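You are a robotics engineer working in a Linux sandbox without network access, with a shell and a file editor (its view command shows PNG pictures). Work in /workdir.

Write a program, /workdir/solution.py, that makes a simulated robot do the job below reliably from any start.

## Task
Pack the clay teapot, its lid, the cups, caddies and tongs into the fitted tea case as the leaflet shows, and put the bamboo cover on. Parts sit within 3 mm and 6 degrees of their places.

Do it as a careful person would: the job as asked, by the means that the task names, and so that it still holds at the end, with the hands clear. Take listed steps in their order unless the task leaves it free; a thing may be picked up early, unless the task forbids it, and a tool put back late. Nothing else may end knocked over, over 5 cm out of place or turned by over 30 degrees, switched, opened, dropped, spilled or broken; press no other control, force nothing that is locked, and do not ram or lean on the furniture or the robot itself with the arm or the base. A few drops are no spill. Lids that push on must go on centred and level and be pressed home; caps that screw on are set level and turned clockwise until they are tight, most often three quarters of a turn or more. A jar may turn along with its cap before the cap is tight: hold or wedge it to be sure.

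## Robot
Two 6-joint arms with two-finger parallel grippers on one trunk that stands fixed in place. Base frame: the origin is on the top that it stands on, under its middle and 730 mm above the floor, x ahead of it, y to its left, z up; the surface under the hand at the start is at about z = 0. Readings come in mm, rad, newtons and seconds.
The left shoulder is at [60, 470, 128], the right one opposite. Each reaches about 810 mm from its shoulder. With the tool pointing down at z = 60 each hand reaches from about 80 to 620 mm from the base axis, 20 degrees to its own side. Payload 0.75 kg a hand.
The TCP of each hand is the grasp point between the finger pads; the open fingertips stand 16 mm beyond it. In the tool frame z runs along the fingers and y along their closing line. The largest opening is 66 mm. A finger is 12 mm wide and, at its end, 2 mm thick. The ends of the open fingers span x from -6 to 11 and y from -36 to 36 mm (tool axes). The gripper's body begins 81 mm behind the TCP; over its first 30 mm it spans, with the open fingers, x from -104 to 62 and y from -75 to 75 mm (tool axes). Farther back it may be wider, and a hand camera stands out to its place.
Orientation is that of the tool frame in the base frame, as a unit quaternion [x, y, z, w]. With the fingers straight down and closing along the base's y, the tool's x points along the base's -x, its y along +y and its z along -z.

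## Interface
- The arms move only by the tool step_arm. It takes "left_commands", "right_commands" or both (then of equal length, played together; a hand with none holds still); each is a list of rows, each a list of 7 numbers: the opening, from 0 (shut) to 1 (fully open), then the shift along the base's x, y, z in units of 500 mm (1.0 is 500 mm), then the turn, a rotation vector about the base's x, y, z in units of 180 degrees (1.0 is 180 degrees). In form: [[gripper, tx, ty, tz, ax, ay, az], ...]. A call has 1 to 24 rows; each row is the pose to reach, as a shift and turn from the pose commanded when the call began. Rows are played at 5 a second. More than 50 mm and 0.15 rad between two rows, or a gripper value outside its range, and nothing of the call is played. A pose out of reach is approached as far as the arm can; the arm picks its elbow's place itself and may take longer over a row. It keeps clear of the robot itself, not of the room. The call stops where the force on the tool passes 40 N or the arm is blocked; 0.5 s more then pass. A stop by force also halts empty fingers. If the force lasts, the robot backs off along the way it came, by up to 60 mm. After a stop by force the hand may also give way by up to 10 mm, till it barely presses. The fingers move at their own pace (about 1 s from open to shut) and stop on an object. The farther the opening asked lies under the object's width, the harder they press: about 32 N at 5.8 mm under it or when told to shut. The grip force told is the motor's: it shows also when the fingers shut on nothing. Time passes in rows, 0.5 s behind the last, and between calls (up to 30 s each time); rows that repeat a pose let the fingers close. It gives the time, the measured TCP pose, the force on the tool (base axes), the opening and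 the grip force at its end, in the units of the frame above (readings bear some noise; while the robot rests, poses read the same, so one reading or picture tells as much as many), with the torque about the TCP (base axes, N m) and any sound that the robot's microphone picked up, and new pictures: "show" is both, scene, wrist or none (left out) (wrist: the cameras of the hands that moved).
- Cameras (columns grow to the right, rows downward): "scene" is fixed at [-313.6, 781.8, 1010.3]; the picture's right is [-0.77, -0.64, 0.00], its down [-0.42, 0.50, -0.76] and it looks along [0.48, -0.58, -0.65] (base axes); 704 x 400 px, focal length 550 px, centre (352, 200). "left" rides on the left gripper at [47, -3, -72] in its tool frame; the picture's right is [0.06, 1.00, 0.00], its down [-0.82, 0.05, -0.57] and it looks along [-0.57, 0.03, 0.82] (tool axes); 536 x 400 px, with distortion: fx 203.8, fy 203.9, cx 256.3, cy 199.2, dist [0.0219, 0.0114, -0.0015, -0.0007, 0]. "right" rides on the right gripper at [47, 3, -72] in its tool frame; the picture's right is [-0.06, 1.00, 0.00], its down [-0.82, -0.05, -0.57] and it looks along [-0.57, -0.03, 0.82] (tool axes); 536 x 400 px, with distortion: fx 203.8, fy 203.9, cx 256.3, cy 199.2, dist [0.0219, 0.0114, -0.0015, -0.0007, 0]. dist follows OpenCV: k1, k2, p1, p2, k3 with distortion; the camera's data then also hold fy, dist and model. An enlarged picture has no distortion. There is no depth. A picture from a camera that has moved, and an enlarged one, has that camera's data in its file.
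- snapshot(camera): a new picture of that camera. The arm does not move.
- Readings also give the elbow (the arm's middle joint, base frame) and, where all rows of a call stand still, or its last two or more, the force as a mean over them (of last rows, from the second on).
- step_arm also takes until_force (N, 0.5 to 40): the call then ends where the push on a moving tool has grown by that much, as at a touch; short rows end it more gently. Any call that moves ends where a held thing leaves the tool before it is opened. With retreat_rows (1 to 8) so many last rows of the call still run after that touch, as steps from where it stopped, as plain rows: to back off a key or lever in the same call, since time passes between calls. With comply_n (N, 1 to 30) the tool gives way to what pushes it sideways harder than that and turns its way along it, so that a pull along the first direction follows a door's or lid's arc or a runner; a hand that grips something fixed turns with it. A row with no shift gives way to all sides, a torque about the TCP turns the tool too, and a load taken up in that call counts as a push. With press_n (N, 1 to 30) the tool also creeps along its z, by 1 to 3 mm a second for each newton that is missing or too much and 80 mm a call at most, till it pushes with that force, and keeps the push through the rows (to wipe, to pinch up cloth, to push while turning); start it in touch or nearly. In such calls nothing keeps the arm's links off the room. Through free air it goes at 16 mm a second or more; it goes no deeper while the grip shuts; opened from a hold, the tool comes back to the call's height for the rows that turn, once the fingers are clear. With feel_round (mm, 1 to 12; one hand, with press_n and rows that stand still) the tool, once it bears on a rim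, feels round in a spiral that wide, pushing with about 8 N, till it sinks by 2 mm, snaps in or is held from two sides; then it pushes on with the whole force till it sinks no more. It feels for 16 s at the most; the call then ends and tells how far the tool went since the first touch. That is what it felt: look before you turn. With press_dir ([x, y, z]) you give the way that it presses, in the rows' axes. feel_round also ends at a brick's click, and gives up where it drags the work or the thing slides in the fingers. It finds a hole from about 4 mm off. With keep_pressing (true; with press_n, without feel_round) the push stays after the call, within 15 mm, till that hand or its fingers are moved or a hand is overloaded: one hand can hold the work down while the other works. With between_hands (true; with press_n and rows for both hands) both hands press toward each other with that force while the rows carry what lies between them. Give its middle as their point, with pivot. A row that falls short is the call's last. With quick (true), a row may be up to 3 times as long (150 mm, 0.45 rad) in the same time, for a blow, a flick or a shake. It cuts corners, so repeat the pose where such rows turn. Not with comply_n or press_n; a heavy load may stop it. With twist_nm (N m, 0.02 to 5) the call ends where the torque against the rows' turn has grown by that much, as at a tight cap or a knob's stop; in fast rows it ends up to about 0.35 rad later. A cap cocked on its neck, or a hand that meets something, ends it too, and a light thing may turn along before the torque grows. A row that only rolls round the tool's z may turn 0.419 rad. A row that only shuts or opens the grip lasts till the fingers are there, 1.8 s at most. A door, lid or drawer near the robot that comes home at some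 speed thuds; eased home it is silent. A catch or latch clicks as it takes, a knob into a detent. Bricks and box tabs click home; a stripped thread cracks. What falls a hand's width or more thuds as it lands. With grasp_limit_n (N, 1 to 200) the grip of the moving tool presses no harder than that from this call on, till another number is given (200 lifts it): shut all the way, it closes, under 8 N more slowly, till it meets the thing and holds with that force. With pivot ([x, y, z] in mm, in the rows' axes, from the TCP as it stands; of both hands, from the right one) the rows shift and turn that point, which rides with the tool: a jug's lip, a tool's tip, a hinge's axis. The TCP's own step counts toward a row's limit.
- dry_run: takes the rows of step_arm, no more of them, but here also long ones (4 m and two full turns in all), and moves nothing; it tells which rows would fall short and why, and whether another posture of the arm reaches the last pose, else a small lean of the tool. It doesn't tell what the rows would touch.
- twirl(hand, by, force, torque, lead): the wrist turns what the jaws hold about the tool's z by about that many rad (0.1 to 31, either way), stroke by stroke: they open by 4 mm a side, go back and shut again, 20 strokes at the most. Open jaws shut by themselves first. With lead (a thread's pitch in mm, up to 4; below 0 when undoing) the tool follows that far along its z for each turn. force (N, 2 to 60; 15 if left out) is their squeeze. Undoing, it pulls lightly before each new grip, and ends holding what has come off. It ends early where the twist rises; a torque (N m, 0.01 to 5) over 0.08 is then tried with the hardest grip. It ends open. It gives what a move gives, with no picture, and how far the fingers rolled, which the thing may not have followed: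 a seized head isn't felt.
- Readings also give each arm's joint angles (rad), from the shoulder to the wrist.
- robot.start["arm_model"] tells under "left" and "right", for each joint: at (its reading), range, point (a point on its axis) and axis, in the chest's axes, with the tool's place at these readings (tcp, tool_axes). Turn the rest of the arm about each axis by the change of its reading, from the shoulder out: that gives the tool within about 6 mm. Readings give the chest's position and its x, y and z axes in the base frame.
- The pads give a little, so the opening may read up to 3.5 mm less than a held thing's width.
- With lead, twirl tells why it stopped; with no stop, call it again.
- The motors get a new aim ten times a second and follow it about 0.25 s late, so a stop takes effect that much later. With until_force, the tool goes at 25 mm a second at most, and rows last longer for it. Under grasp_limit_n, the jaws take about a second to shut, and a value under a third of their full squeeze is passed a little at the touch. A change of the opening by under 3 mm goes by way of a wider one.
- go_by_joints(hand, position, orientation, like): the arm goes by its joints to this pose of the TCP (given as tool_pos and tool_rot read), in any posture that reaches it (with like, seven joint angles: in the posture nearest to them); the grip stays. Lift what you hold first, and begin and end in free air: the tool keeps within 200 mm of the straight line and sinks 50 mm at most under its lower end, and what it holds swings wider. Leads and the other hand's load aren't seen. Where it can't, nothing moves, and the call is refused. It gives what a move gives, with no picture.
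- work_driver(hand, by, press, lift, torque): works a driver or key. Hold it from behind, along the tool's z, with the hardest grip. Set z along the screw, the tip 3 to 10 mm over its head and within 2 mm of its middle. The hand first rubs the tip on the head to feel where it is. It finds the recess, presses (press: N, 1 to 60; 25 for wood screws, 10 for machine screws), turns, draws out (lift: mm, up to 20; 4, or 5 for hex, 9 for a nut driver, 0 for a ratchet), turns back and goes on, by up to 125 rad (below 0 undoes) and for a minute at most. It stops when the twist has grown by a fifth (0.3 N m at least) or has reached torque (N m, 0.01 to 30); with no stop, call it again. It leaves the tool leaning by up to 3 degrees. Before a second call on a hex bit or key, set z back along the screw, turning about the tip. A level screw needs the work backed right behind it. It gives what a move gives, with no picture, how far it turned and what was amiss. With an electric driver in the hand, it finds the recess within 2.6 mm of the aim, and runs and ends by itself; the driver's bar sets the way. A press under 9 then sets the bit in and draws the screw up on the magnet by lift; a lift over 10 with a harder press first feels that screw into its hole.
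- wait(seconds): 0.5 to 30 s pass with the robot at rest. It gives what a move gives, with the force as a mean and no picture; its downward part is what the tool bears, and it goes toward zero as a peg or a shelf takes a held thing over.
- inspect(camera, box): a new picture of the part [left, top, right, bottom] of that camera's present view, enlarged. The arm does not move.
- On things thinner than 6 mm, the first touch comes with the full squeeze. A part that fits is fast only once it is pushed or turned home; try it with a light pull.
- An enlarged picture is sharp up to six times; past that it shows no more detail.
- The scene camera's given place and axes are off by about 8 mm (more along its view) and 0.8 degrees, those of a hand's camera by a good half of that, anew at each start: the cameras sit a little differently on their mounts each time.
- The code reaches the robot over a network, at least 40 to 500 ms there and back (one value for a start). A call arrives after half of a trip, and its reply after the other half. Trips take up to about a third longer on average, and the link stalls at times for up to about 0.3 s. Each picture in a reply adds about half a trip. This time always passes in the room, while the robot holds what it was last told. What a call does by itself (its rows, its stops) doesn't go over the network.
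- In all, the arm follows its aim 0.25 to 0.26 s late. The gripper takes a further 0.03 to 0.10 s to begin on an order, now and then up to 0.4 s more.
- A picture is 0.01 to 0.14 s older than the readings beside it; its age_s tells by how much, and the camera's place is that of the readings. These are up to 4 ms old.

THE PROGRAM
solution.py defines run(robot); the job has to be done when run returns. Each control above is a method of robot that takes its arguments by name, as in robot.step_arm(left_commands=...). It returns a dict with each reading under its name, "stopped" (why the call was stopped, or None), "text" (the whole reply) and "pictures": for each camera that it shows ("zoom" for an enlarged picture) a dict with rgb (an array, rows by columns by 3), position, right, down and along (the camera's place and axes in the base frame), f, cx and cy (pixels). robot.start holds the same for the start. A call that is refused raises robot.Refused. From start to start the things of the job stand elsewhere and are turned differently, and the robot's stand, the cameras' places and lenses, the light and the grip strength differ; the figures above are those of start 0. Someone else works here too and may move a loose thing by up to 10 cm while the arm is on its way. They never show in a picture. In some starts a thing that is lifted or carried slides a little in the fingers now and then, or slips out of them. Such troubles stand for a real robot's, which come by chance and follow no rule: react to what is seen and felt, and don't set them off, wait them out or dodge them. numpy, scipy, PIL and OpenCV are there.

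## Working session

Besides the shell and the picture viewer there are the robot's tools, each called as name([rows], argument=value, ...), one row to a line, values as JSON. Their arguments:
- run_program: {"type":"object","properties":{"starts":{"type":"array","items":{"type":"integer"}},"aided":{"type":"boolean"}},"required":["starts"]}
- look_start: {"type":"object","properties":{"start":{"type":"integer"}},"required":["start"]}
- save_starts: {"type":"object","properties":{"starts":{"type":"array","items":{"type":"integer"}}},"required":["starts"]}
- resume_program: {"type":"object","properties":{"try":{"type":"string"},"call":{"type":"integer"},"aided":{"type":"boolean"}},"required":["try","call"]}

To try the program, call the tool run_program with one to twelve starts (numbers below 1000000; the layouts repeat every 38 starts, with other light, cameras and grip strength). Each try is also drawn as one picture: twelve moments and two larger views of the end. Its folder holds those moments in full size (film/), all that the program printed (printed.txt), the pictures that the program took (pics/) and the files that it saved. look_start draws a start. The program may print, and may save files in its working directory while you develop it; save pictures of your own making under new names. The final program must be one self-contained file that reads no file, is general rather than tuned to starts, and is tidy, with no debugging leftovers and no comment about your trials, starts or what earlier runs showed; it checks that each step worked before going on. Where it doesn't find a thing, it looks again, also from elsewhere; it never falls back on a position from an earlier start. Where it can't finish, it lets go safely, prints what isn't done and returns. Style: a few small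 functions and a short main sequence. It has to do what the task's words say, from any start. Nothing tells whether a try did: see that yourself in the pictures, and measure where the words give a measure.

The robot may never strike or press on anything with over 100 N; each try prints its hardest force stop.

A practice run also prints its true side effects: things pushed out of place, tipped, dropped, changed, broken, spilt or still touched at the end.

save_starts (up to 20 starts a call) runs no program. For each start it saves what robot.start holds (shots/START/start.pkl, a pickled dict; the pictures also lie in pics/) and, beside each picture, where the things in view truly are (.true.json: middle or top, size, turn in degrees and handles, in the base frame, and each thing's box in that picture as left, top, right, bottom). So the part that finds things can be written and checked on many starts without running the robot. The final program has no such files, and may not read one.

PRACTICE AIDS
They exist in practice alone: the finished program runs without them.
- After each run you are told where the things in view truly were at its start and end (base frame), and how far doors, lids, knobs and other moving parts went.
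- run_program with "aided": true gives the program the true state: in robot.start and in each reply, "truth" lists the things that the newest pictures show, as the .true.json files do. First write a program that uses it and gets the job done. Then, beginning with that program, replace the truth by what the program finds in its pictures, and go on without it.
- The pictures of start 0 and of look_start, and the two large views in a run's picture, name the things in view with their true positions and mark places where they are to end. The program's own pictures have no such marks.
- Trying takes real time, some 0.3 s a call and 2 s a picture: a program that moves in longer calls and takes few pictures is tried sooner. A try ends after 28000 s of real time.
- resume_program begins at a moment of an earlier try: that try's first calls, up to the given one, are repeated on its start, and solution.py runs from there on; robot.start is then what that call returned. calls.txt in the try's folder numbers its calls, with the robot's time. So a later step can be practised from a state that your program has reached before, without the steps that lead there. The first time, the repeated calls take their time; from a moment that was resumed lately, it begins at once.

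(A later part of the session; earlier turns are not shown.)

```bash
cd /workdir; cat src/b_vision.py
```

```text
# ---------------------------------------------------------------- seeing

# How far a thing may lie from where it is expected, along and about its own axes.
UNCALIBRATED = 30, 30, 30, 6 * DEG, 6 * DEG, 12 * DEG
ON_TABLE = 15, 15, 1.5, DEG / 2, DEG / 2, 10 * DEG
ANYHOW = 20, 20, 20, 15 * DEG, 15 * DEG, 15 * DEG
NEARBY = 3, 3, 1.5, DEG / 2, DEG / 2, DEG
IN_HAND = 2, 2, 1.5, 1.2 * DEG, 1.2 * DEG, 3 * DEG
LOOSE = 6, 6, 5, 8 * DEG, 8 * DEG, 8 * DEG


def sample(image, pixels):
    pixels = pixels.astype(np.float32)
    return cv2.remap(image, pixels[..., 0], pixels[..., 1], cv2.INTER_LINEAR)


class View:
    """An undistorted picture of a hand camera, with the joint readings it was taken at."""

    def __init__(self, arm, picture):
        self.arm, self.joints = arm, arm.joints
        self.lens = np.array([[picture["f"], 0, picture["cx"] - 0.25],
                              [0, picture["fy"], picture["cy"] - 0.25], [0, 0, 1]])
        rgba = np.dstack([picture["rgb"], np.ones(picture["rgb"].shape[:2])]).astype(np.float32)
        rgba = cv2.undistort(rgba, self.lens, np.array(picture["dist"]))
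        red, green, blue, valid = cv2.split(cv2.GaussianBlur(rgba, (0, 0), 0.6))
        self.tones = np.dstack([(red + green + blue) / 3, 2 * (red - green), 2 * (blue - green)])
        self.chroma = np.log((np.dstack([red, blue]) + 4) / (green[..., None] + 4))
        rays = self.rays(np.mgrid[2:valid.shape[1]:4, 2:valid.shape[0]:4].T)
        hidden = fingers(round(arm.opening)).hides(
            apply(arm.mount, 200 * rays.reshape(-1, 3)), arm.mount[:3, 3], 1)
        hidden = cv2.resize(np.float32(hidden.reshape(rays.shape[:2])), valid.shape[::-1])
        self.clear = cv2.erode(np.float32(valid - hidden > 0.6), np.ones((5, 5)), borderValue=0)

    @property
    def camera(self):
        return self.arm.true_pose(self.joints) @ self.arm.mount

    def rays(self, pixels):
        return np.insert(pixels, 2, 1, axis=-1) @ inv(self.lens).T

    def project(self, points):
        """Pixels of points that are given in the camera's frame."""
        scaled = points[..., :2] / np.maximum(points[..., 2:], 0.01)
        return (scaled * self.lens.diagonal()[:2] + self.lens[:2, 2]).clip(-1e4, 1e4)

    def likeness(self, colour):
        """From 0 to 1, how well each pixel suits a material."""
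        start, end, width = (np.float32(value) for value in colour)
        offset, line = self.chroma - self.arm.tint - start, end - start
        miss = offset - (offset @ line / (line @ line)).clip(0, 1)[..., None] * line
        return np.float32(1 / (1 + ((miss ** 2).sum(-1) / width ** 2) ** 2))

    @lru_cache(8)
    def layers(self, kind):
        """The picture's tones, and how well each pixel suits a kind of thing."""
        return np.dstack([self.tones, np.maximum(self.likeness(kind.colour), self.likeness(kind.trim or kind.colour))])

    def outline(self, shape, where):
        """Edge points of a shape, their pixels and the outward normals there."""
        local = inv(self.camera) @ where
        points, along, outward = shape.outline(inv(local)[:3, 3])
        pixels, ahead, beside = (self.project(apply(local, points + 0.1 * d)) for d in (0, along, outward))
        normals = unit(ahead - pixels)[:, ::-1] * [1, -1]
        return points, pixels, normals * np.sign(((beside - pixels) * normals).sum(1))[:, None]

    def shows(self, points, others=()):
        """Which points of the room are in the picture and not behind the fingers or other things."""
        camera = self.camera
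        shown = sample(self.clear, self.project(apply(inv(camera), points))[None])[0] > 0.9
        for other in others:
            back = inv(other.pose)
            shown[shown] = ~other.kind.shape.hides(apply(back, points[shown]), (back @ camera)[:3, 3], 1)
        return shown


def find_edges(view, layers, pixels, normals, reach):
    """How far along each normal the likeliest edge lies, and how well it suits the thing."""
    steps = np.arange(-reach - 2, reach + 2.01, 0.5)
    lines = pixels[:, None] + steps[:, None] * normals[:, None]
    sideways = normals[:, None, ::-1] * [1, -1]
    profile = sum(sample(layers, lines + k * sideways) for k in (-1.5, 0, 1.5)) / 3
    strength = norm(profile[:, 5:-1, :3] - profile[:, 1:-5, :3], axis=-1)
    inside, outside = profile[:, 1:-7, 3], profile[:, 7:-1, 3]
    before, here, after = strength[:, :-2], strength[:, 1:-1], strength[:, 2:]
    offsets = steps[4:-4] + ((after - before) / np.maximum(4 * (2 * here - before - after), 1e-6)).clip(-0.5, 0.5)
    merit = (here >= before) * (here > after) * (here > 4) * np.sqrt(here) * (0.2 + inside)
    if reach > 3:
        merit *= 1.3 - outside
    best = np.arange(len(pixels)), (merit * np.exp(-0.5 * (offsets / reach) ** 2)).argmax(1)
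    return offsets[best], (merit[best] > 0) * np.minimum(0.3 + inside[best], 1) * np.minimum(here[best] / 10, 1)


def fit(view, kind, guess, slack, reach, others=()):
    """Fits a thing's edges to the picture, starting up to reach (mm) off.

    Slack tells how far it may plausibly lie from the guess, along and about its own axes.
    The result's support is the share of its outline that the picture bears out.
    """
    layers = view.layers(kind)
    to_camera, where, stiffness = inv(view.camera), guess, 1 / np.square(slack)
    scale = view.lens[0, 0] / max(apply(to_camera @ guess, kind.shape.middle)[2], 80)
    for span in np.geomspace(max(reach * scale, 3), 1.5, 7):
        points, pixels, normals = view.outline(kind.shape, where)
        shown = view.shows(apply(where, points), others)
        if shown.sum() < 12:
            return Thing(kind, guess)
        points, pixels, normals = points[shown], pixels[shown], normals[shown]
        offsets, trust = find_edges(view, layers, pixels, normals, span)
        edges = pixels + offsets[:, None] * normals
        for _ in range(4):
            misses, *nudged = (((edges - view.project(apply(to_camera @ where, points + d))) * normals).sum(1)
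                               for d in (0, *np.eye(3) / 100))
            slopes = 100 * (misses - nudged).T
            slopes = np.c_[slopes, np.cross(points, slopes)]
            weighted = slopes.T * trust / (max(span / 4, 0.4) ** 2 + misses ** 2) / 8
            where = where @ pose(*np.linalg.solve(weighted @ slopes + np.diag(stiffness),
                                                  weighted @ misses - stiffness * coords(inv(guess) @ where)))
    hits = trust @ (abs(misses) < max(0.8, 0.6 * scale))
    return Thing(kind, where, hits / max(shown.sum(), min(len(shown) / 4, 60)))


def measure(view, thing, slack, others=()):
    """The fit of a thing about where it is expected, unless it has clearly slid or swung in the fingers."""
    starts = [(thing.pose, slack), *((pose(z=-slip) @ thing.pose, LOOSE) for slip in (0, 8, 16) if slack is IN_HAND)]
    fits = [fit(view, thing.kind, *start, reach, others) for start in starts for reach in (2, 5, 10)]
    return max(fits, key=lambda seen: seen.support - min(norm(coords(inv(thing.pose) @ seen.pose) / slack) / 40, 0.14))


def slide(view, signs, shape, guess):
    """Slides an outline over the picture to where it best bounds the colour marked in signs."""
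    _, pixels, normals = view.outline(shape, guess)
    camera, middle = view.camera, apply(guess, shape.middle)
    centre = apply(inv(camera), middle)
    step = np.clip(shape.size.max() * view.lens[0, 0] / centre[2] / 50, 1.5, 6)
    shifts = np.mgrid[-12:13, -12:13].reshape(2, -1).T * step
    some = slice(None, None, len(pixels) // 120 + 1)
    inner, outer = (sample(signs, (pixels + k * step * normals)[some] + shifts[:, None]) for k in (-0.8, 0.8))
    scores = ((inner - outer) * (inner * outer != 0)).mean(1)
    ray = camera[:3, :3] @ view.rays(view.project(centre) + shifts[scores.argmax()])
    found = camera[:3, 3] + ray * (middle[2] - camera[2, 3]) / min(ray[2], -0.01)
    return scores.max(), pose(*found - middle) @ guess


def recognise(view, kind, spot, slack, others=()):
    """The best fit of a kind of thing about a spot, however it is turned or, if the slack allows, tipped."""
    yaws = np.arange(0, 360 / kind.symmetry, 7.5)
    tilts = (20, 45, 70, 90, 120, 160) if slack is ANYHOW else ()
    turns = Rotation.from_euler("ZYZ", [*product([0], [0], yaws), *product(range(0, 360, 20), tilts, yaws[::4])], True)
    signs = (2 * view.likeness(kind.colour) - 1) * view.clear
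    slid = [slide(view, signs, kind.shape, pose(*spot, *turn) @ pose(*-kind.shape.middle)) for turn in turns.as_rotvec()]
    best = sorted(slid, key=lambda pair: -pair[0])[:4 + 2 * len(tilts)]
    return max((fit(view, kind, where, slack, 3 + kind.shape.size.max() / 25, others) for _, where in best),
               key=lambda thing: thing.support)


TABLE = np.mgrid[-80:800:4, -540:540:4].transpose(1, 2, 0).astype(float)


def spots(views, kind, height, known=()):
    """The places at this height where the views agree on a patch of the kind's colour, the best first."""
    plane = np.insert(TABLE, 2, height, axis=-1)
    total, weights = np.zeros(TABLE.shape[:2]), 1e-6
    for view in views:
        local = apply(inv(view.camera), plane)
        shown = view.shows(plane[::2, ::2].reshape(-1, 3), known).reshape(len(plane) // 2, -1)
        weight = np.kron(shown, np.ones((2, 2))) / (local ** 2).sum(-1)
        total, weights = total + weight * sample(view.likeness(kind.colour), view.project(local)), weights + weight
    blur = kind.shape.size[:2].mean() / 14
    patches = (cv2.GaussianBlur(total / weights, (0, 0), blur)
               - 0.7 * cv2.GaussianBlur(total / weights, (0, 0), 2 * blur))
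    peaks = (patches == cv2.dilate(patches, np.ones((11, 11)))) & (patches > 0.01)
    return plane[peaks][np.argsort(-patches[peaks])]


def best_views(views, thing, known):
    """The three views that show a thing most fully and closely, the best last, with their worth."""
    worth = {view: view.shows(thing.points, known).mean() ** 3
             * (thing.kind.shape.size.min() / norm(view.camera[:3, 3] - thing.middle)) ** 2 for view in views}
    return {view: worth[view] for view in sorted(views, key=worth.get)[-3:]}


def confirm(views, thing, slack, known):
    """Refines a thing in its best views, and gives it their mean support."""
    best, kind = best_views(views, thing, known), thing.kind
    reach = 4 + kind.shape.size.max() / 40
    for view in best:
        refined = fit(view, kind, thing.pose, np.divide(slack, 4), reach, known)
        thing = refined if refined.support > 0.4 else thing
    votes = sum(worth * fit(view, kind, thing.pose, NEARBY, reach, known).support for view, worth in best.items())
    return Thing(kind, thing.pose, votes / (sum(best.values()) + 0.0006))


def search(views, kind, known, slacks=(ON_TABLE,)):
    """The likeliest thing of a kind, apart from the known things."""
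    found = [Thing(kind, pose())]
    for slack in slacks:
        for spot in spots(views, kind, kind.shape.middle[2] + 15 * (slack is ANYHOW), known)[:3 if slack is ANYHOW else 6]:
            for view in list(best_views(views, Thing(kind, pose(*spot - kind.shape.middle)), known))[-2:]:
                thing = recognise(view, kind, spot, slack, known)
                if norm(thing.middle - spot) < kind.shape.size.max():
                    found.append(confirm(views, thing, slack, known))
    return max(found, key=lambda thing: thing.support + 0.1 * thing.stands + 0.05 * min(clearance(thing.points, known) + 3, 0) * thing.stands)
```

```bash
cd /workdir; cat src/c_arm.py; cat src/z_debug.py
```

```text
# ---------------------------------------------------------------- the arms

UPPER_ARM, FOREARM, HAND, REACH = (59.55, 0, 300), 300, 199.8, 590
LIMITS = np.array([[-3.05, -1.81, 0.04, -3.05, 0.2, -3.05], [3.05, 1.22, 3.1, 3.05, 2.19, 3.05]])
PADS, STANDOFF = pose(3.5, 0, 12.5), 65
WAYPOINTS = np.mgrid[120:500:60, -360:361:60].reshape(2, -1).T
GRIPPER = Kind("gripper", Shape([*(box([x, x + 83], [y, y + 50], [-111, -81]) for x in (-104, -21) for y in (-75, -25, 25)),
                                 box([25, 75], [-25, 25], [-81, -55]), box([-50, 50], [-50, 50], [-245, -111])], step=14))
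STAND = Thing(Kind("stand", Shape([
    lathe((50, 0), (50, 36), count=16), np.r_[ring(38, 36, count=8), ring(32, 110, -25, count=8)],
    np.r_[ring(22, 110, -25, count=8), ring(22, 450, -140, count=8)],
    *(lathe((radius, 0), (radius, top), count=16) + [60, y, 0]
      for radius, top in ((110, 18), (62, 150)) for y in (470, -470))], step=30)), pose())


class Arm:
    """One arm. Its poses are true ones: the readings, corrected by the calibrated joint offsets."""

    def __init__(self, robot, side):
        self.robot, self.side, self.sign = robot, side, 1 if side == "left" else -1
        self.shoulder = np.array([60, 470 * self.sign, 128])
        self.offsets, self.tint, self.grip = np.zeros(6), np.zeros(2, np.float32), 1.0
        # How far a joint's command has to lead it, falling and rising, against friction and weight.
        self.lead = np.array([[-2.5, -42, -15, -2, -5, -3], [2, -4, 0, 2, 3, 2]]) / 1000
        self.rising = np.ones(6, int)
        self.load, self.hold = None, None
        self.read(robot.start)
        picture = robot.start["pictures"][side]
        axes = Rotation.from_matrix(np.c_[picture["right"], picture["down"], picture["along"]])
        self.mount = self.given_mount = inv(self.tool) @ pose(*picture["position"], *axes.as_rotvec())
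        self.command = self.tool
        self.home = pose(250, 470 * self.sign, 280, ry=pi)

    def forward(self, q):
        return (pose(*self.shoulder, rz=q[0]) @ pose(ry=q[1]) @ pose(*UPPER_ARM, ry=q[2])
                @ pose(z=FOREARM, rz=q[3]) @ pose(ry=q[4]) @ pose(z=HAND, rz=q[5]))

    def inverse(self, tool):
        wrist = tool[:3, 3] - HAND * tool[:3, 2] - self.shoulder
        span, upper, crank = norm(wrist), norm(UPPER_ARM), np.arctan2(UPPER_ARM[0], UPPER_ARM[2])
        bend = np.arccos(np.clip((span ** 2 - upper ** 2 - FOREARM ** 2) / (2 * upper * FOREARM), -1, 1))
        lift = np.arccos(wrist[2] / span) - np.arctan2(FOREARM * np.sin(bend), upper + FOREARM * np.cos(bend))
        swing = np.arctan2(wrist[1], wrist[0])
        rest = pose(ry=-lift - bend) @ pose(rz=-swing) @ tool
        return np.array([swing, lift - crank, bend + crank, np.arctan2(rest[1, 2], rest[0, 2]),
                         np.arccos(rest[2, 2].clip(-1, 1)), np.arctan2(rest[2, 1], -rest[2, 0])])

    def true_pose(self, joints):
        return self.forward(joints + self.offsets)

    @property
    def tool(self):
        return self.true_pose(self.joints)

    def strain(self, tool):
        """A cost that grows as the arm straightens, and is infinite out of its range."""
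        joints = self.inverse(tool)
        slack = (joints - self.offsets - LIMITS) * [[1], [-1]]
        return max(1.3 - joints[2], 0) ** 2 if joints[2] > 0.62 and slack.min() > 0.06 else np.inf

    def drawn_in(self, tool):
        """The pose, shifted level toward the shoulder if the arm would be nearly straight there."""
        wrist = tool[:3, 3] - HAND * tool[:3, 2] - self.shoulder
        excess = norm(wrist[:2]) - np.sqrt(max(REACH ** 2 - wrist[2] ** 2, 0))
        return pose(*-max(excess, 0) * unit(wrist[:2])) @ tool

    def read(self, reply):
        turn = Rotation.from_quat(reply[self.side + "_tool_rot"]).as_rotvec()
        self.joints = self.inverse(pose(*reply[self.side + "_tool_pos"], *turn))
        self.opening = reply[self.side + "_grip_width"]
        self.posture = reply[self.side + "_joint angles"]
        if self.load:
            self.load.pose = self.tool @ self.hold

    def anchor(self):
        """Sets the commanded pose outright, as all rows count from it."""
        self.read(self.robot.go_by_joints(
            hand=self.side, position=self.command[:3, 3].tolist(), like=self.posture,
            orientation=Rotation.from_matrix(self.command[:3, :3]).as_quat().tolist()))

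    def rows(self, commands):
        rows, last = [], 0
        for aim in commands:
            turn = coords(aim @ inv(self.command))[3:] / pi
            last = turn if norm(turn - last) < 1 else turn - 2 * unit(turn)
            rows.append([self.grip, *(aim - self.command)[:3, 3] / 500, *last])
        return {self.side + "_commands": rows}

    def allows(self, path):
        """Whether the arm can go through these poses without meeting the robot itself."""
        some = path[::-(len(path) // 24 + 1)][::-1]
        commands = [self.forward(self.inverse(tool) - self.offsets + self.lead[1]) for tool in some]
        return "meet" not in self.robot.dry_run(**self.rows(commands))["text"]

    def play(self, commands, **options):
        for first in range(0, len(commands), 20):
            batch = commands[first:first + 20]
            reply = self.robot.step_arm(**self.rows(batch), **options)
            self.read(reply)
            self.command = self.forward(self.joints) if reply["stopped"] else batch[-1]
            if self.load and not -6 < self.opening - GRIPS[self.load.kind].width < 3:
                self.load.lost, self.load = True, None
                raise Trouble("the fingers do not hold it")
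            if reply["stopped"]:
                raise Trouble(reply["stopped"])

    def follow(self, path, learn=True):
        """Moves through true poses, leading each joint by what it lags; in free air, learns that lag."""
        commands, last = [self.command], self.joints
        for tool in path:
            joints = self.inverse(tool) - self.offsets
            self.rising = np.where(abs(joints - last) > 0.0006, joints > last, self.rising)
            aim, last = joints + np.choose(self.rising, self.lead), joints
            step = coords(inv(commands[-1]) @ self.forward(aim))
            count = int(max(norm(step[:3]) / 48, norm(step[3:]) / 0.145)) + 1
            commands += [commands[-1] @ pose(*step * (k + 1) / count) for k in range(count)]
        self.play(commands[1:])
        if learn:
            self.lead[self.rising, range(6)] += 0.4 * (last - self.joints).clip(-0.01, 0.01)

    def glide(self, goal, pace=20, learn=True):
        """Moves in a straight line, by pace (mm) a row."""
        start = self.tool
        step = coords(inv(start) @ goal)
        count = int(norm(step[:3]) / pace) + 1
        self.follow([start @ pose(*step * share) for share in np.linspace(0, 1, count + 1).clip(0.1 / count)], learn)

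    def set_fingers(self, opening, **options):
        self.grip = min(opening / 66, 1)
        self.play([self.command] * 2, **options)

    def look(self):
        return View(self, self.robot.snapshot(camera=self.side)["pictures"][self.side])


def calibrate(arms, sightings):
    """Finds joint offsets and camera mounts from views, each with the case's pose in its camera's frame.

    Gives the case's pose in the room, and how badly each sighting fits.
    """
    first = sightings[0][0].camera @ sightings[0][1]
    spread = np.r_[([0.06] * 6 + [6] * 3 + [0.008] * 3) * 2, 100, 100, 1]

    def adopt(values):
        values = values * spread
        for arm, own in zip(arms, values[:24].reshape(2, 12)):
            arm.offsets, arm.mount = own[:6], arm.given_mount @ pose(*own[6:])
        return pose(*first[:2, 3] + values[24:26], rz=np.arctan2(first[1, 0], first[0, 0]) + values[26])

    def misses(case):
        return np.array([coords(inv(case) @ view.camera @ local) / norm(local[:3, 3]) * 230
                         for view, local in sightings]) / [0.4, 0.4, 0.6, 0.003, 0.003, 0.002]

    best = least_squares(lambda values: np.r_[misses(adopt(values)).ravel(), values], np.zeros(27),
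                         loss="soft_l1", f_scale=3)
    case = adopt(best.x)
    return case, norm(misses(case), axis=1)


# ---------------------------------------------------------------- planning

def clearance(points, things):
    least = 25
    for thing in things:
        shape, local = thing.kind.shape, apply(inv(thing.pose), points)
        near = local[(abs(local - shape.middle) < shape.size / 2 + max(least, 0)).all(1)]
        if len(near):
            least = min(least, shape.gap(near).min())
    return least


def holds(holder, place):
    """Whether a place is in or over a hollow of this thing."""
    return place[2, 3] > 6 if holder.kind is CASE else norm((holder.pose - place)[:2, 3]) < 8


def canted(angle):
    """A sideways tilt of the tool about its pads."""
    return PADS @ pose(rx=angle) @ inv(PADS)


def hand_points(opening):
    return np.r_[GRIPPER.shape.points, fingers(round(min(opening, 66))).points]


def sweep(arm, start, end):
    """Poses along a straight way on which the hand turns about the vertical, as its wrist allows."""
    a, b = arm.inverse(start), arm.inverse(end)
    rough = (b - a) @ [1, 0, 0, 0, 0, -1]
    heading = np.arctan2(end[1, 1], end[0, 1]) - np.arctan2(start[1, 1], start[0, 1])
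    turn = rough + (heading - rough + pi) % (2 * pi) - pi
    shift, lean = (end - start)[:3, 3], coords(inv(start) @ pose(rz=-turn) @ end)[3:]
    count = int(max(norm(shift) / 32, (abs(turn) + norm(lean)) / 0.13)) + 1
    return [arm.drawn_in(pose(*start[:3, 3] + share * shift, rz=share * turn) @ pose(*-start[:3, 3]) @ start
                         @ pose(0, 0, 0, *share * lean)) for share in np.linspace(0, 1, count + 1)[1:]]


def hazard(corners, below):
    """The length of a way over the table; it counts fivefold where a load could fall on something."""
    line = np.vstack([np.linspace([*a, 15], [*b, 15], int(norm(b - a) / 5) + 5) for a, b in zip(corners, corners[1:])])
    over = [thing.kind.shape.gap(apply(inv(thing.pose), line)) < 35 for thing in below]
    return len(line) + 4 * np.any(over, axis=0).sum()


def route(arm, goal, obstacles):
    """A free way to the goal: up, across (by a detour where that is safer) and down."""
    start, points = arm.tool, hand_points(66)
    if arm.load:
        points = np.r_[points, apply(inv(start), arm.load.points)]
    hang = max(-(points @ end[2, :3]).min() for end in (start, goal))
    margin = min(12, *(clearance(apply(end, points), obstacles) - 2 for end in (start, goal)))
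    detours = sorted([[], *([via] for via in WAYPOINTS)],
                     key=lambda via: hazard([start[:2, 3], *via, goal[:2, 3]], obstacles if arm.load else ()))
    for detour, floor in product(detours, (85 if arm.load else 130, 140, 220)):
        high = [pose(z=max(floor + hang - end[2, 3], 0)) @ end for end in (start, goal)]
        stops = [start, high[0], *(pose(*via - end[:2, 3]) @ end for via in detour for end in high), high[1], goal]
        path = [tool for a, b in zip(stops, stops[1:]) if not np.allclose(a, b) for tool in sweep(arm, a, b)]
        jumps = np.diff([arm.inverse(tool) for tool in [start, *path]], axis=0)
        if (abs(jumps).max() < 0.6 and all(arm.strain(tool) < np.inf for tool in path[1:])
                and all(clearance(apply(tool, points), obstacles) > margin for tool in path[1:]) and arm.allows(path)):
            return path
    raise Trouble("there is no free way")


def effort(arm, tool, kind, rise, obstacles):
    """How awkward it is to take or leave a thing with this tool pose: infinite where it can't be done."""
    ends = pose(z=rise) @ tool @ pose(rz=0.1), tool @ pose(z=-STANDOFF, rz=-0.1)
    strain = max(arm.strain(stop) for stop in (tool, *ends))
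    if strain == np.inf:
        return strain
    hand = hand_points(GRIPS[kind].width + 24)
    points = np.vstack([apply(stop, hand) for stop in (tool, pose(z=rise) @ tool, tool @ pose(z=-STANDOFF))])
    room = min(clearance(points, obstacles), 4 * points[:, 2].min())
    return 4 * strain + 8 / room if room > 1.5 else np.inf


def ways(arm, thing, target, obstacles, lean, cant):
    """For each turn of the fingers on a thing: the cost of bringing it to the target, the arm, the tool's
    pose in the thing's frame, and the best turn about the target that the thing's symmetry allows."""
    kind, grip = thing.kind, GRIPS[thing.kind]
    near_thing, near_target = ([other for other in obstacles if not holds(other, place)] for place in (thing.pose, target))
    grasps = {turn: pose(rz=turn * DEG) @ pose(*grip.point, ry=pi + lean * DEG) @ inv(PADS) for turn in grip.turns}
    put = {turn: effort(arm, target @ grasp, kind, grip.rise, near_target) for turn, grasp in grasps.items()}
    for a, grasp in grasps.items():
        turns = {b: pose(rz=(b - a) * DEG) for b in put if (b - a) % (360 // kind.symmetry) == 0}
        cost, b = min((put[b] + 0.05 * apart(thing.pose, target @ turn)[1], b) for b, turn in turns.items())
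        if cost < np.inf:
            tool = thing.pose @ grasp @ canted(cant * DEG)
            cost += ((lean + 8) / 30) ** 2 + 2 * sum(apart(tool, before)[1] < 20 * DEG for before in thing.tried)
            yield cost + effort(arm, tool, kind, 40, near_thing), arm, inv(thing.pose) @ tool, turns[b]


def plan(arms, thing, target, obstacles, leans):
    """The easiest of the ways to bring a thing to a target, if there is any."""
    for cants in [0], [-8, 8], [-16, 16]:
        options = [way for arm, *angles in product(arms, leans, cants) for way in ways(arm, thing, target, obstacles, *angles)]
        for cost, arm, grasp, turn in sorted(options, key=lambda way: way[0]):
            closer = pose(*5 * unit(arm.shoulder - thing.middle)[:2]) @ thing.pose @ grasp
            if cost < np.inf and arm.allows([*sweep(arm, arm.tool, pose(z=100) @ closer), closer]):
                return arm, grasp, turn
    return None


def viewpoint(arm, target, distance, lean=0, roll=0, swing=0):
    """A tool pose with the target clear in the camera's view; it leans toward the arm's shoulder."""
    x, y = np.subtract(target, arm.shoulder)[:2]
    return (pose(*target, rz=np.arctan2(y, x) + swing * DEG) @ pose(ry=pi - lean * DEG)
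            @ pose(rz=roll * DEG) @ pose(0.14 * distance - 37, 0, -distance))


# ---------------------------------------------------------------- development only
import pickle, time, traceback
np.set_printoptions(precision=2, suppress=True, linewidth=250)
NAMES = {'bamboo tongs': TONGS, 'clay teapot': TEAPOT, 'clay lid': LID, 'celadon cup': CUP, 'square caddy': SQUARE,
         'six-sided caddy': HEXAGON, 'bamboo cover': COVER, 'fitted tea case': CASE, 'leaflet': LEAFLET}
CALLS, NOTES, LAST = [], [], {}


def note(*a):
    NOTES.append("%d " % len(CALLS) + " ".join("%.2f" % x if isinstance(x, (float, np.floating)) else str(x) for x in a))


def dev(a, b):
    c = coords(inv(a) @ b)
    return "(%.1f %.1f %.1f | %.1f %.1f %.1f)" % (*c[:3], *c[3:] / DEG)


def truth(kind):
    out = []
    for t in LAST.get('truth') or []:
        if NAMES.get(t['name']) is kind:
            out.append(Thing(kind, pose(*t['centre'][:2], t['foot_top_z'][0], rz=t['yaw'] * DEG), t.get('tilt', 0)))
            out[-1].centre = np.array(t['centre'], float)
    return out


def true_miss(thing, seat):
    try:
        t = min(truth(thing.kind), key=lambda t: apart(t.pose, thing.pose)[0])
        c = apply(inv(truth(CASE)[0].pose @ seat), t.centre) - thing.kind.shape.middle
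        return "TRUE(%.1f %.1f %.1f tilt %s)" % (*c, t.support)
    except Exception:
        return ""


def force(arm):
    return LAST[arm.side + "_ft_force"]


class Spy:
    def __init__(self, robot):
        self.r, self.start, self.Refused = robot, robot.start, robot.Refused
        LAST.update(robot.start)

    def __getattr__(self, name):
        def call(**kw):
            try:
                reply = getattr(self.r, name)(**kw)
            except self.Refused as e:
                CALLS.append((name, kw, str(e)))
                note("REFUSED", name, e)
                raise
            CALLS.append((name, kw, reply))
            LAST.update({k: v for k, v in reply.items() if k != 'truth' or reply.get('pictures')})
            if reply.get("stopped") or any(w in reply.get("text", "") for w in ("short", "sound", "thud", "clear")):
                note("REPLY", name, reply.get("stopped"), [l for l in reply["text"].split("\n") if not l.startswith(("left_", "right_", "chest", "time", "truth"))][:3])
            return reply
        return call


plain_run, FITS, STATE = run, [], {}


def wrap(owner, name, before=None, after=None):
    plain = owner[name] if isinstance(owner, dict) else getattr(owner, name)

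    def wrapped(*a, **k):
        if before:
            before(*a, **k)
        result = plain(*a, **k)
        if after:
            try:
                after(result, *a, **k)
            except Exception:
                note("debug failed", name, traceback.format_exc()[-200:])
        return result
    owner.update({name: wrapped}) if isinstance(owner, dict) else setattr(owner, name, wrapped)


def callers():
    return [f.name for f in traceback.extract_stack()[-14:-3] if f.name != "wrapped"]


def after_measure(result, view, thing, slack, others=()):
    by, p = callers(), STATE["p"]
    FITS.append(dict(i=getattr(view, 'i', 0), kind=thing.kind.name, guess=thing.pose, slack=slack, others=[(t.kind.name, t.pose) for t in others],
                     pose=result.pose, support=result.support, offsets=view.arm.offsets, mount=view.arm.mount, tint=view.arm.tint, by=by,
                     seat=STATE.get("seat"), case=p.case.pose))
    more = []
    if thing.kind is not CASE and ("insert" in by or "check" in by):
        more = "miss", dev(p.case.pose @ STATE["seat"], result.pose), true_miss(result, STATE["seat"])
    note("CHECK" if "check" in by and more else " see", thing.kind.name, result.support, dev(thing.pose, result.pose), *more)


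def after_search(result, views, kind, known, *a, **k):
    true = sorted((t for t in truth(kind) if all(o.kind is not kind or norm(o.middle - t.middle) > 15 for o in known)), key=lambda t: norm(t.middle - result.middle))
    note("FOUND", kind.name, result.support, result.middle.round(), "tilt", int(np.arccos(min(1, result.pose[2, 2])) / DEG), *(("TRUE", true[0].centre, true[0].support) if true else ()))
    if true and HELP and (norm(true[0].middle - result.middle) > 15 + 20 * (kind in (LEAFLET, COVER)) or result.support < 0.41):
        note("HELPED", kind.name, true[0].middle, "tilt", true[0].support)
        if true[0].support < 10:
            result.pose, result.support = true[0].pose, 1


HELP = False
G = globals()
wrap(Packer, "__init__", lambda p, r: STATE.update(p=p))
wrap(Packer, "insert", lambda p, arm, seat, *a: STATE.update(seat=seat))
wrap(Packer, "check", lambda p, view, thing, seat, *a: STATE.update(seat=seat))
wrap(Arm, "look", after=lambda view, arm: setattr(view, "i", len(CALLS)))
wrap(Arm, "glide", after=lambda r, arm, goal, *a, **k: note("  glide", callers()[-1], goal[2, 3], dev(goal, arm.tool), force(arm)))
wrap(Arm, "set_fingers", after=lambda r, arm, opening, **k: opening or note("  shut", arm.opening))
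wrap(Trouble, "__init__", lambda e, text: note("TROUBLE", text, callers()[-4:]))
def sabotage(p, arm, seat, depth):
    rng = STATE.setdefault("rng", np.random.default_rng(int(abs(arm.joints[0]) * 1e6)))
    if not DROP or arm.load in STATE.setdefault("dropped", []) or rng.random() > DROP:
        return
    STATE["dropped"].append(arm.load)
    goal = pose(z=GRIPS[arm.load.kind].rise) @ p.case.pose @ seat @ inv(arm.hold)
    path = route(arm, goal, p.others(arm.load))
    k = int(rng.integers(1, len(path)))
    load, arm.load = arm.load, None
    plain, n = arm.rows, [0]
    def rows(commands):
        r = plain(commands)
        for row in r[arm.side + "_commands"]:
            n[0] += 1
            if n[0] > k:
                row[0] = min(1, (GRIPS[load.kind].width + 8) / 66)
        return r
    arm.rows = rows
    note("SABOTAGE", load.kind.name, k, len(path))
    try:
        arm.follow(path[:k + 4], learn=False)
    finally:
        del arm.rows
        load.pose, load.lost = arm.tool @ arm.hold, True
    raise Trouble("sabotage")


DROP = 0
wrap(Packer, "insert", sabotage)
wrap(G, "measure", after=after_measure)
wrap(G, "search", after=after_search)
wrap(G, "calibrate", after=lambda r, arms, s: (NOTES and "misses" in NOTES[-1] and len(CALLS) > int(NOTES[-1].split()[0]) and NOTES.pop(), note("misses", r[1].round(1), coords(r[0])[[0, 1, 5]])))
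wrap(G, "plan", after=lambda r, arms, thing, target, *a: note("PLAN", thing.kind.name, *(
    (r[0].side, "lean", np.arcsin(r[1][2, 0]) / DEG, r[0].inverse(thing.pose @ r[1]), r[0].inverse(target @ r[2] @ r[1])) if r else ())))


def run(robot):
    t0, c0 = time.time(), time.process_time()
    try:
        plain_run(Spy(robot))
    except Exception:
        note("CRASH", traceback.format_exc())
        print(traceback.format_exc()[-400:])
    print(len(CALLS), "calls", round(time.time() - t0), "s", round(time.process_time() - c0), "cpu", sum("TROUBLE" in n for n in NOTES), "troubles")
    open("notes.txt", "w").write("\n".join(NOTES) + "\n")
    if not getattr(robot, "replay", False) is True:
        pickle.dump((robot.start, CALLS), open("log.pkl", "wb"))
    pickle.dump(FITS, open("fits.pkl", "wb"))
```

```bash
cd /workdir; cat src/d_job.py
```

```text
# ---------------------------------------------------------------- the job

# Where the left hand looks over the table (x, y, turn, tilt), and how it looks at the case (lean, roll, swing).
SURVEY = (340, 420, -50, 0), (340, 150, 25, 0), (270, 150, 25, 15), (270, 150, -50, 15), (60, 150, -50, 15), (130, 350, 0, 15)
AROUND = (30, 0, 0), (10, 75, 0), (25, 150, 40), (10, 30, 0), (30, -40, -40), (10, -100, 0), (25, -155, 0)
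GLANCES = (20, 0, -45), (0, 0, 0), (20, 0, 45)
NUDGES = 3 * np.array([(0, 0), (0, 1), (0, -1), (1, 0), (-1, 0)])


class Packer:
    def __init__(self, robot):
        self.arms = Arm(robot, "left"), Arm(robot, "right")
        self.case, self.things, self.packed = None, [STAND], {}

    def others(self, *but):
        return [thing for thing in self.things if thing not in but]

    def partner(self, arm):
        return self.arms[arm is self.arms[0]]

    def travel(self, arm, goal):
        """Moves an arm through free air, with the other one out of its way."""
        if goal is not arm.home:
            self.park(self.partner(arm))
        arm.follow(route(arm, goal, [*self.others(arm.load), Thing(GRIPPER, self.partner(arm).tool)]))

    def park(self, arm):
        if apart(arm.tool, arm.home)[0] > 80:
            self.travel(arm, arm.home)

    def look_from(self, arm, stops):
        """A list with the view from the first of these poses that the arm gets to."""
        for stop in stops:
            if arm.strain(stop) < 0.2 and clearance(apply(stop, hand_points(66)), self.things) > 20:
                with suppress(Trouble):
                    self.travel(arm, stop)
                    return [arm.look()]
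        return []

    def survey(self):
        views = []
        for arm, (x, y, turn, tilt) in product(self.arms, SURVEY):
            views += self.look_from(arm, [pose(x, y * arm.sign, 280, rz=turn * arm.sign * DEG) @ pose(ry=pi + tilt * DEG)])
        return views

    def circle(self, arm, target, distance, angles):
        for lean, roll, swing in angles:
            yield from self.look_from(arm, [viewpoint(arm, target, distance, lean + more, roll, swing) for more in (0, 10, 20)])

    def find(self, views, kind):
        thing = search(views, kind, self.things)
        self.things.append(thing)
        if thing.support < 0.4:
            self.relocate(thing)

    def relocate(self, thing):
        """Looks closely for a thing where it last was, and then at the likeliest places on the table."""
        known, near, views = self.others(thing, *(self.packed if thing is self.case else ())), [thing], []
        slacks = (ON_TABLE, ANYHOW) if thing.kind in GRIPS else (ON_TABLE,)
        for _ in range(4):
            arm = min(self.arms, key=lambda arm: norm(arm.shoulder - near[-1].middle))
            close = list(self.circle(arm, near[-1].middle * [1, 1, 0], 230, GLANCES))
            found = search(close, thing.kind, known, slacks)
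            if found.support > 0.45:
                thing.lost, thing.tried = False, ()
                return self.move(thing, found.pose)
            views = (views or self.survey()) + close
            near.append(search(views, thing.kind, known + near[1:], slacks))
        raise Trouble(f"the {thing.kind.name} cannot be found")

    def move(self, thing, where):
        thing.pose = where
        for part, place in self.packed.items():
            part.pose = self.case.pose @ place

    def prepare(self):
        """Calibrates the arms on the case and finds all things."""
        for arm in self.arms:
            arm.anchor()
        views, sightings = self.survey(), []
        for arm in self.arms:
            arm.tint = colour_cast([view for view in views if view.arm is arm])
        for view in views:
            sightings += sight_case(view)
        self.case = Thing(CASE, calibrate(self.arms, sightings)[0])
        self.things = [STAND, self.case]
        for kind in (LEAFLET, COVER):
            self.find(views, kind)
        for arm in self.arms[::-1]:
            for view in self.circle(arm, self.case.middle, 160, AROUND):
                views.append(view)
                sightings += sight_case(view)
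                self.case.pose, misses = calibrate(self.arms, sightings)
        self.case.pose, misses = calibrate(self.arms, list(compress(sightings, misses < 12)))
        if sum(misses < 8) < 12:
            raise Trouble("the views of the case do not agree")
        self.things = [STAND, self.case]
        for kind in (LEAFLET, COVER, TEAPOT, LID, CUP, CUP, CUP, CUP, HEXAGON, SQUARE, TONGS):
            self.find(views, kind)

    def see(self, view, thing, slack, expected=None):
        """Updates a thing's pose from a view."""
        guess = thing if expected is None else Thing(thing.kind, expected)
        seen = measure(view, guess, slack, [other for other in self.others(thing) if not holds(other, guess.pose)])
        if seen.support < 0.22:
            thing.lost = True
            raise Trouble(f"the {thing.kind.name} is not where it should be")
        self.move(thing, seen.pose)

    def see_case(self, view):
        if view.shows(self.case.points, self.others(self.case)).mean() > 0.1:
            self.see(view, self.case, NEARBY, level(self.case.pose))

    def take(self, arm, thing, grasp):
        grip = GRIPS[thing.kind]
        thing.tried += (thing.pose @ grasp,)
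        self.travel(arm, thing.pose @ grasp @ pose(z=-STANDOFF))
        for distance, opening in ((40, 66), (10, grip.width + 24), (0, grip.width + 24)):
            self.see(arm.look(), thing, ON_TABLE if thing.stands else LOOSE)
            arm.grip, goal = min(opening / 66, 1), thing.pose @ grasp @ pose(z=-distance)
            arm.glide(goal, 4 + distance)
            if apart(arm.tool, goal)[0] > 8:
                raise Trouble("the fingers are blocked")
        arm.set_fingers(0, grasp_limit_n=grip.force)
        arm.load, arm.hold = thing, canted(np.arcsin(grasp[2, 1])) @ inv(arm.tool) @ thing.pose
        arm.glide(pose(z=40) @ arm.tool, 15)

    def see_load(self, arm):
        view = arm.look()
        self.see(view, arm.load, IN_HAND)
        arm.hold = inv(arm.tool) @ arm.load.pose
        self.see_case(view)

    def insert(self, arm, seat, depth):
        """Brings the load down over its seat by sight, and lets go once it is seen to be in."""
        rise = GRIPS[arm.load.kind].rise
        self.travel(arm, pose(z=rise) @ self.case.pose @ seat @ inv(arm.hold))
        for nudge in NUDGES * (arm.load.kind is COVER):
            aim = pose(*nudge) @ seat
            for height in depth + np.geomspace(rise - depth - 5, 4, 4):
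                self.see_load(arm)
                arm.glide(pose(z=height) @ self.case.pose @ aim @ inv(arm.hold), 12)
            lower(arm, self.case.pose @ aim, depth)
            self.see_load(arm)
            if sits(arm.load, self.case.pose @ seat, 6, depth / 2):
                return release(arm)
            arm.glide(pose(z=25) @ arm.tool)
        raise Trouble("it does not go in")

    def check(self, view, thing, seat, play):
        self.see_case(view)
        self.see(view, thing, IN_HAND, self.case.pose @ seat)
        if not sits(thing, self.case.pose @ seat, play if thing.kind is CUP else 4.5, 3.3):
            thing.lost = not sits(thing, self.case.pose @ seat, 4.5, 3.3)
            raise Trouble("it does not sit right")
        self.packed[thing] = inv(self.case.pose) @ thing.pose

    def set_down(self, arm, place):
        self.travel(arm, pose(z=30) @ place @ inv(arm.hold))
        with suppress(Trouble):
            self.see_load(arm)
        lower(arm, place, 14)
        release(arm)

    def back_off(self, place):
        """Sets down what is still held, and brings both hands into free air."""
        for arm in self.arms:
            if arm.load:
                with suppress(Trouble):
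                    self.set_down(arm, place)
            if arm.tool[2, 3] < 150 or arm.grip < 1:
                arm.load = None
                arm.set_fingers(66)
                arm.glide(arm.drawn_in(pose(z=50) @ arm.tool), learn=False)
                arm.anchor()

    def stage(self, thing, target):
        """Stands a thing on a free spot from which a hand can bring it to the target."""
        others = self.others(thing)
        places = [Thing(thing.kind, pose(*spot, rz=yaw * DEG))
                  for spot in sorted(WAYPOINTS, key=lambda spot: norm(spot - thing.middle[:2]))
                  for yaw in range(0, 360 // thing.kind.symmetry, 45)]
        for staged in [place for place in places if clearance(place.points, others) > 24][:60]:
            way = plan(self.arms, thing, staged.pose, others, range(-60, 61, 15))
            if way and plan(self.arms, staged, target, others, GRIPS[thing.kind].leans):
                arm, grasp, turn = way
                self.take(arm, thing, grasp)
                return self.set_down(arm, staged.pose @ turn)
        thing.lost = True
        raise Trouble("no hand can reach it")

    def bring(self, thing, seat, depth, tolerance):
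        target = self.case.pose @ seat
        way = plan(self.arms, thing, target, self.others(thing), GRIPS[thing.kind].leans)
        if not way:
            return self.stage(thing, target)
        arm, grasp, turn = way
        below = [place for place in self.packed.values() if norm((place - seat)[:2, 3]) < 8]
        aim = pose(*(below[-1] - seat)[:2, 3] / 2) @ seat if below else seat
        if thing.kind is COVER:
            for view in self.look_from(arm, [pose(z=15) @ target @ turn @ grasp]):
                self.see_case(view)
        self.take(arm, thing, grasp)
        self.insert(arm, aim @ turn, depth)
        self.check(arm.look(), thing, seat @ turn, tolerance)

    def pack(self, kind, seat, depth):
        thing = min((thing for thing in self.others(*self.packed) if thing.kind is kind),
                    key=lambda thing: norm(thing.middle - self.case.middle))
        origin = level(thing.pose)
        for tolerance in np.linspace(2.2, 3.2, 10):
            for lost in [other for other in self.things if other.lost]:
                self.relocate(lost)
            if thing.stands:
                origin = level(thing.pose)
            try:
                self.bring(thing, seat, depth, tolerance)
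            except Trouble as trouble:
                print(f"{kind.name}: {trouble}")
                self.back_off(origin)
            if thing in self.packed:
                return
        raise Trouble(f"the {kind.name} cannot be packed")


def colour_cast(views):
    """How far a camera's colours are off, told by the table cloth."""
    chroma = np.vstack([view.chroma[(view.tones[..., 0] > 35) & (view.chroma[..., 0] < -0.08)] for view in views])
    return np.float32(np.median(chroma, axis=0) - np.mean(CLOTH[:2], axis=0))


def sight_case(view):
    """A list with the view and the case's pose in its camera's frame, if the case shows well."""
    cases = [recognise(view, CASE, spot, UNCALIBRATED) for spot in spots([view], CASE, CASE.shape.middle[2])[:1]]
    return [(view, inv(view.camera) @ case.pose) for case in cases if case.support > 0.6 and view.shows(case.points).mean() > 0.4]


def sits(thing, target, play, height):
    """Whether a thing is straight in its place, within this play to the sides and upward."""
    off, axis = inv(target) @ thing.pose, thing.kind.shape.middle * [[1, 1, 1], [1, 1, 2]]
    shifts, turn = apply(off, axis) - axis, coords(off)[3:5 if thing.kind.symmetry > 6 else 6]
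    return norm(shifts[:, :2], axis=1).min() < play and -5 < shifts[0, 2] < height and norm(turn) < 5.5 * DEG


def lower(arm, target, start):
    """Lowers the load in short steps until it is at the target or stuck."""
    for height in np.linspace(start, 0, start // 3 + 2):
        arm.glide(pose(z=height) @ target @ inv(arm.hold))
        if (arm.load.pose - target)[2, 3] > height + 6:
            break


def release(arm):
    opening, arm.load = arm.opening + 14, None
    arm.set_fingers(opening)
    arm.glide(arm.tool @ pose(z=-STANDOFF), 15)
    arm.set_fingers(66)


def run(robot):
    packer = Packer(robot)
    try:
        packer.prepare()
        for kind, seat, depth in PACKING:
            packer.pack(kind, seat, depth)
    except (Trouble, robot.Refused) as trouble:
        print(f"Stopped, as {trouble}. Not in place:", ", ".join(kind.name for kind, *_ in PACKING[len(packer.packed):]))
    for arm in packer.arms:
        with suppress(Trouble, robot.Refused):
            packer.park(arm)
```

```bash
cd /workdir; cat dev/ed.py; cat dev/t5.py; cat dev/n.sh; cat dev/lay.py; ls dev runs
```

```text
A,B,C,D,Z=['/workdir/src/'+n for n in('a_model.py','b_vision.py','c_arm.py','d_job.py','z_debug.py')]
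def sub(f,a,b):
    s=open(f).read();assert s.count(a)==1,(f,a,s.count(a));open(f,'w').write(s.replace(a,b))
def between(f,a,b,new):
    s=open(f).read();i=s.index(a);j=s.index(b,i+1) if b else len(s);open(f,'w').write(s[:i]+new+s[j:])
import sys,pickle,time;sys.path[:0]=['/workdir','/workdir/dev']
from solution import *
import solution as S
import lay
class R: pass
def trial(s,rng=None):
    r=R();r.start=pickle.load(open(f'shots/{s}/start.pkl','rb'));LAST['truth']=lay.things(s);NOTES.clear()
    p=Packer(r);p.things+=[t for k in NAMES.values() for t in truth(k)];p.case=[t for t in p.things if t.kind is CASE][0];out=[];t0=time.time()
    if rng:
        for t in p.things:
            if t.kind in GRIPS:
                for _ in range(50):
                    n=Thing(t.kind,pose(*unit(rng.normal(size=2))*rng.uniform(30,100))@t.pose@pose(rz=rng.normal()*.3))
                    if clearance(n.points,p.others(t))>15 and n.points[:,0].min()>-40 and min(norm((n.middle-a.shoulder)[:2]) for a in p.arms)<620:t.pose=n.pose;break
    def follow(a,path):
        a.joints=a.inverse(path[-1])
        if a.load:a.load.pose=a.tool@a.hold
    for a in p.arms:
        a.follow=lambda path,learn=0,a=a:follow(a,path);a.look=lambda:1;a.allows=lambda path:True;a.set_fingers=lambda *a,**k:0;a.anchor=lambda:0
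    p.see=p.see_case=lambda *a:0;LAST.update(left_ft_force=0,right_ft_force=0)
    n=[len(p.survey())]+[len(list(p.circle(a,p.case.middle,160,AROUND))) for a in p.arms]
    if n!=[12,7,7]:out.append(str(n))
    try:
        for kind,seat,depth in PACKING:p.pack(kind,seat,depth)
        for a in p.arms:p.park(a)
    except Trouble as e:out.append(str(e))
    P=[n.split('[')[0][7:] for n in NOTES if 'PLAN' in n]
    print(s,*out,len(P),[x for x in P if '40' in x][:5],round(time.time()-t0),flush=True)
if __name__=='__main__':
  for s in map(int,sys.argv[1:]) if sys.argv[1:] else range(38):trial(s%38,np.random.default_rng(s) if s>37 else None)
#!/bin/sh
awk -v a=$2 -v b=$3 '$1>=a && $1<=b' /workdir/runs/$1/notes.txt | cut -c1-${4:-150}
import pickle, json, numpy as np, cv2, collections
def things(s):
    out={}
    for c in ('scene','left','right'):
        for t in json.load(open(f'shots/{s}/pics/000_{c}.true.json'))['things']:
            out[(t['name'],tuple(t['centre']))]=t
    return list(out.values())
if __name__=='__main__':
  by=collections.defaultdict(list)
  ims=[]
  col={'fitted tea case':(60,60,200),'bamboo tongs':(100,200,230),'clay teapot':(60,80,160),'clay lid':(100,100,255),'celadon cup':(150,220,150),'square caddy':(255,120,60),'six-sided caddy':(0,220,255),'bamboo cover':(60,150,200),'leaflet':(255,255,255)}
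  for s in range(38):
    T=things(s)
    im=np.zeros((230,310,3),np.uint8)
    P=lambda x,y:(int(155-y/4),int(215-x/4))
    for t in T:
        by[t['name']].append((s,t))
        c=t['centre'];a=np.radians(t['yaw']);sx,sy=t['size'][:2]
        if 'cup' in t['name'] or 'lid' in t['name']:
            cv2.circle(im,P(*c[:2]),int(sx/8),col[t['name']],1);continue
        pts=[P(c[0]+u*sx/2*np.cos(a)-v*sy/2*np.sin(a),c[1]+u*sx/2*np.sin(a)+v*sy/2*np.cos(a)) for u,v in((1,1),(1,-1),(-1,-1),(-1,1))]
        cv2.polylines(im,[np.array(pts)],True,col.get(t['name'],(128,128,128)))
        cv2.line(im,P(*c[:2]),P(c[0]+sx/2*np.cos(a),c[1]+sx/2*np.sin(a)),col.get(t['name'],(128,128,128)))
    for p in((60,470),(60,-470),(0,0)): cv2.circle(im,P(*p),10,(128,128,128),-1)
    cv2.putText(im,str(s),(5,20),0,0.6,(0,255,255),1); cv2.rectangle(im,(0,0),(309,229),(70,70,70))
    ims.append(im)
  ims+=[np.zeros_like(ims[0])]*2
  cv2.imwrite('dev/lay.png',np.vstack([np.hstack(ims[i*5:i*5+5]) for i in range(8)]))
  for n,l in by.items():
    c=np.array([t['centre'] for s,t in l]);print(n,len(l),c.min(0),c.max(0),set(tuple(t['size']) for s,t in l) if n!='leaflet' else '', set(k for s,t in l for k in t))
    if 'cup' not in n and 'lid' not in n and 'caddy' not in n: print('  yaw',[int(t['yaw']) for s,t in l])
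    for nm,sh in(('L',(60,470)),('R',(60,-470))):
        d=np.hypot(c[:,0]-sh[0],c[:,1]-sh[1]);print('  dist',nm,d.min().round(),d.max().round())
dev:
a.png
an1.py
an10.py
an11.py
an12.py
an2.py
an3.py
an4.py
an5.py
an6.py
an7.py
an8.py
an9.py
b.png
build.sh
cal.pkl
caseobs.pkl
ed.py
exlib.py
gen.py
grid.py
kin.py
lay.png
lay.py
m0.png
m1.png
m2.png
m3.png
mont.py
n.sh
objobs.pkl
rect.py
rp.py
s1.pkl
s2.pkl
shapes.pkl
show.py
t1.py
t10.py
t11.py
t12.py
t13.py
t14.py
t15.py
t16.py
t17.py
t18.py
t19.py
t2.py
t20.py
t21.py
t22.py
t23.py
t24.py
t25.py
t26.py
t27.py
t28.py
t29.py
t3.py
t30.py
t31.py
t4.py
t5.py
t5.txt
t5a.txt
t5b.txt
t6.py
t7.py
t8.py
t9.py
vis.py
wide.pkl

runs:
002_start1
004_start1
005_start1
006_start1
006_start2
006_start3
007_start17
007_start22
007_start29
007_start37
007_start6
007_start9
008_start1
008_start9
009_start1
009_start22
009_start9
010_start0
010_start10
010_start15
010_start20
010_start4
010_start5
010_start7
010_start8
011_start1
012_start42
012_start45
012_start49
012_start50
012_start51
012_start53
012_start55
012_start61
012_start64
012_start65
012_start70
012_start72
```

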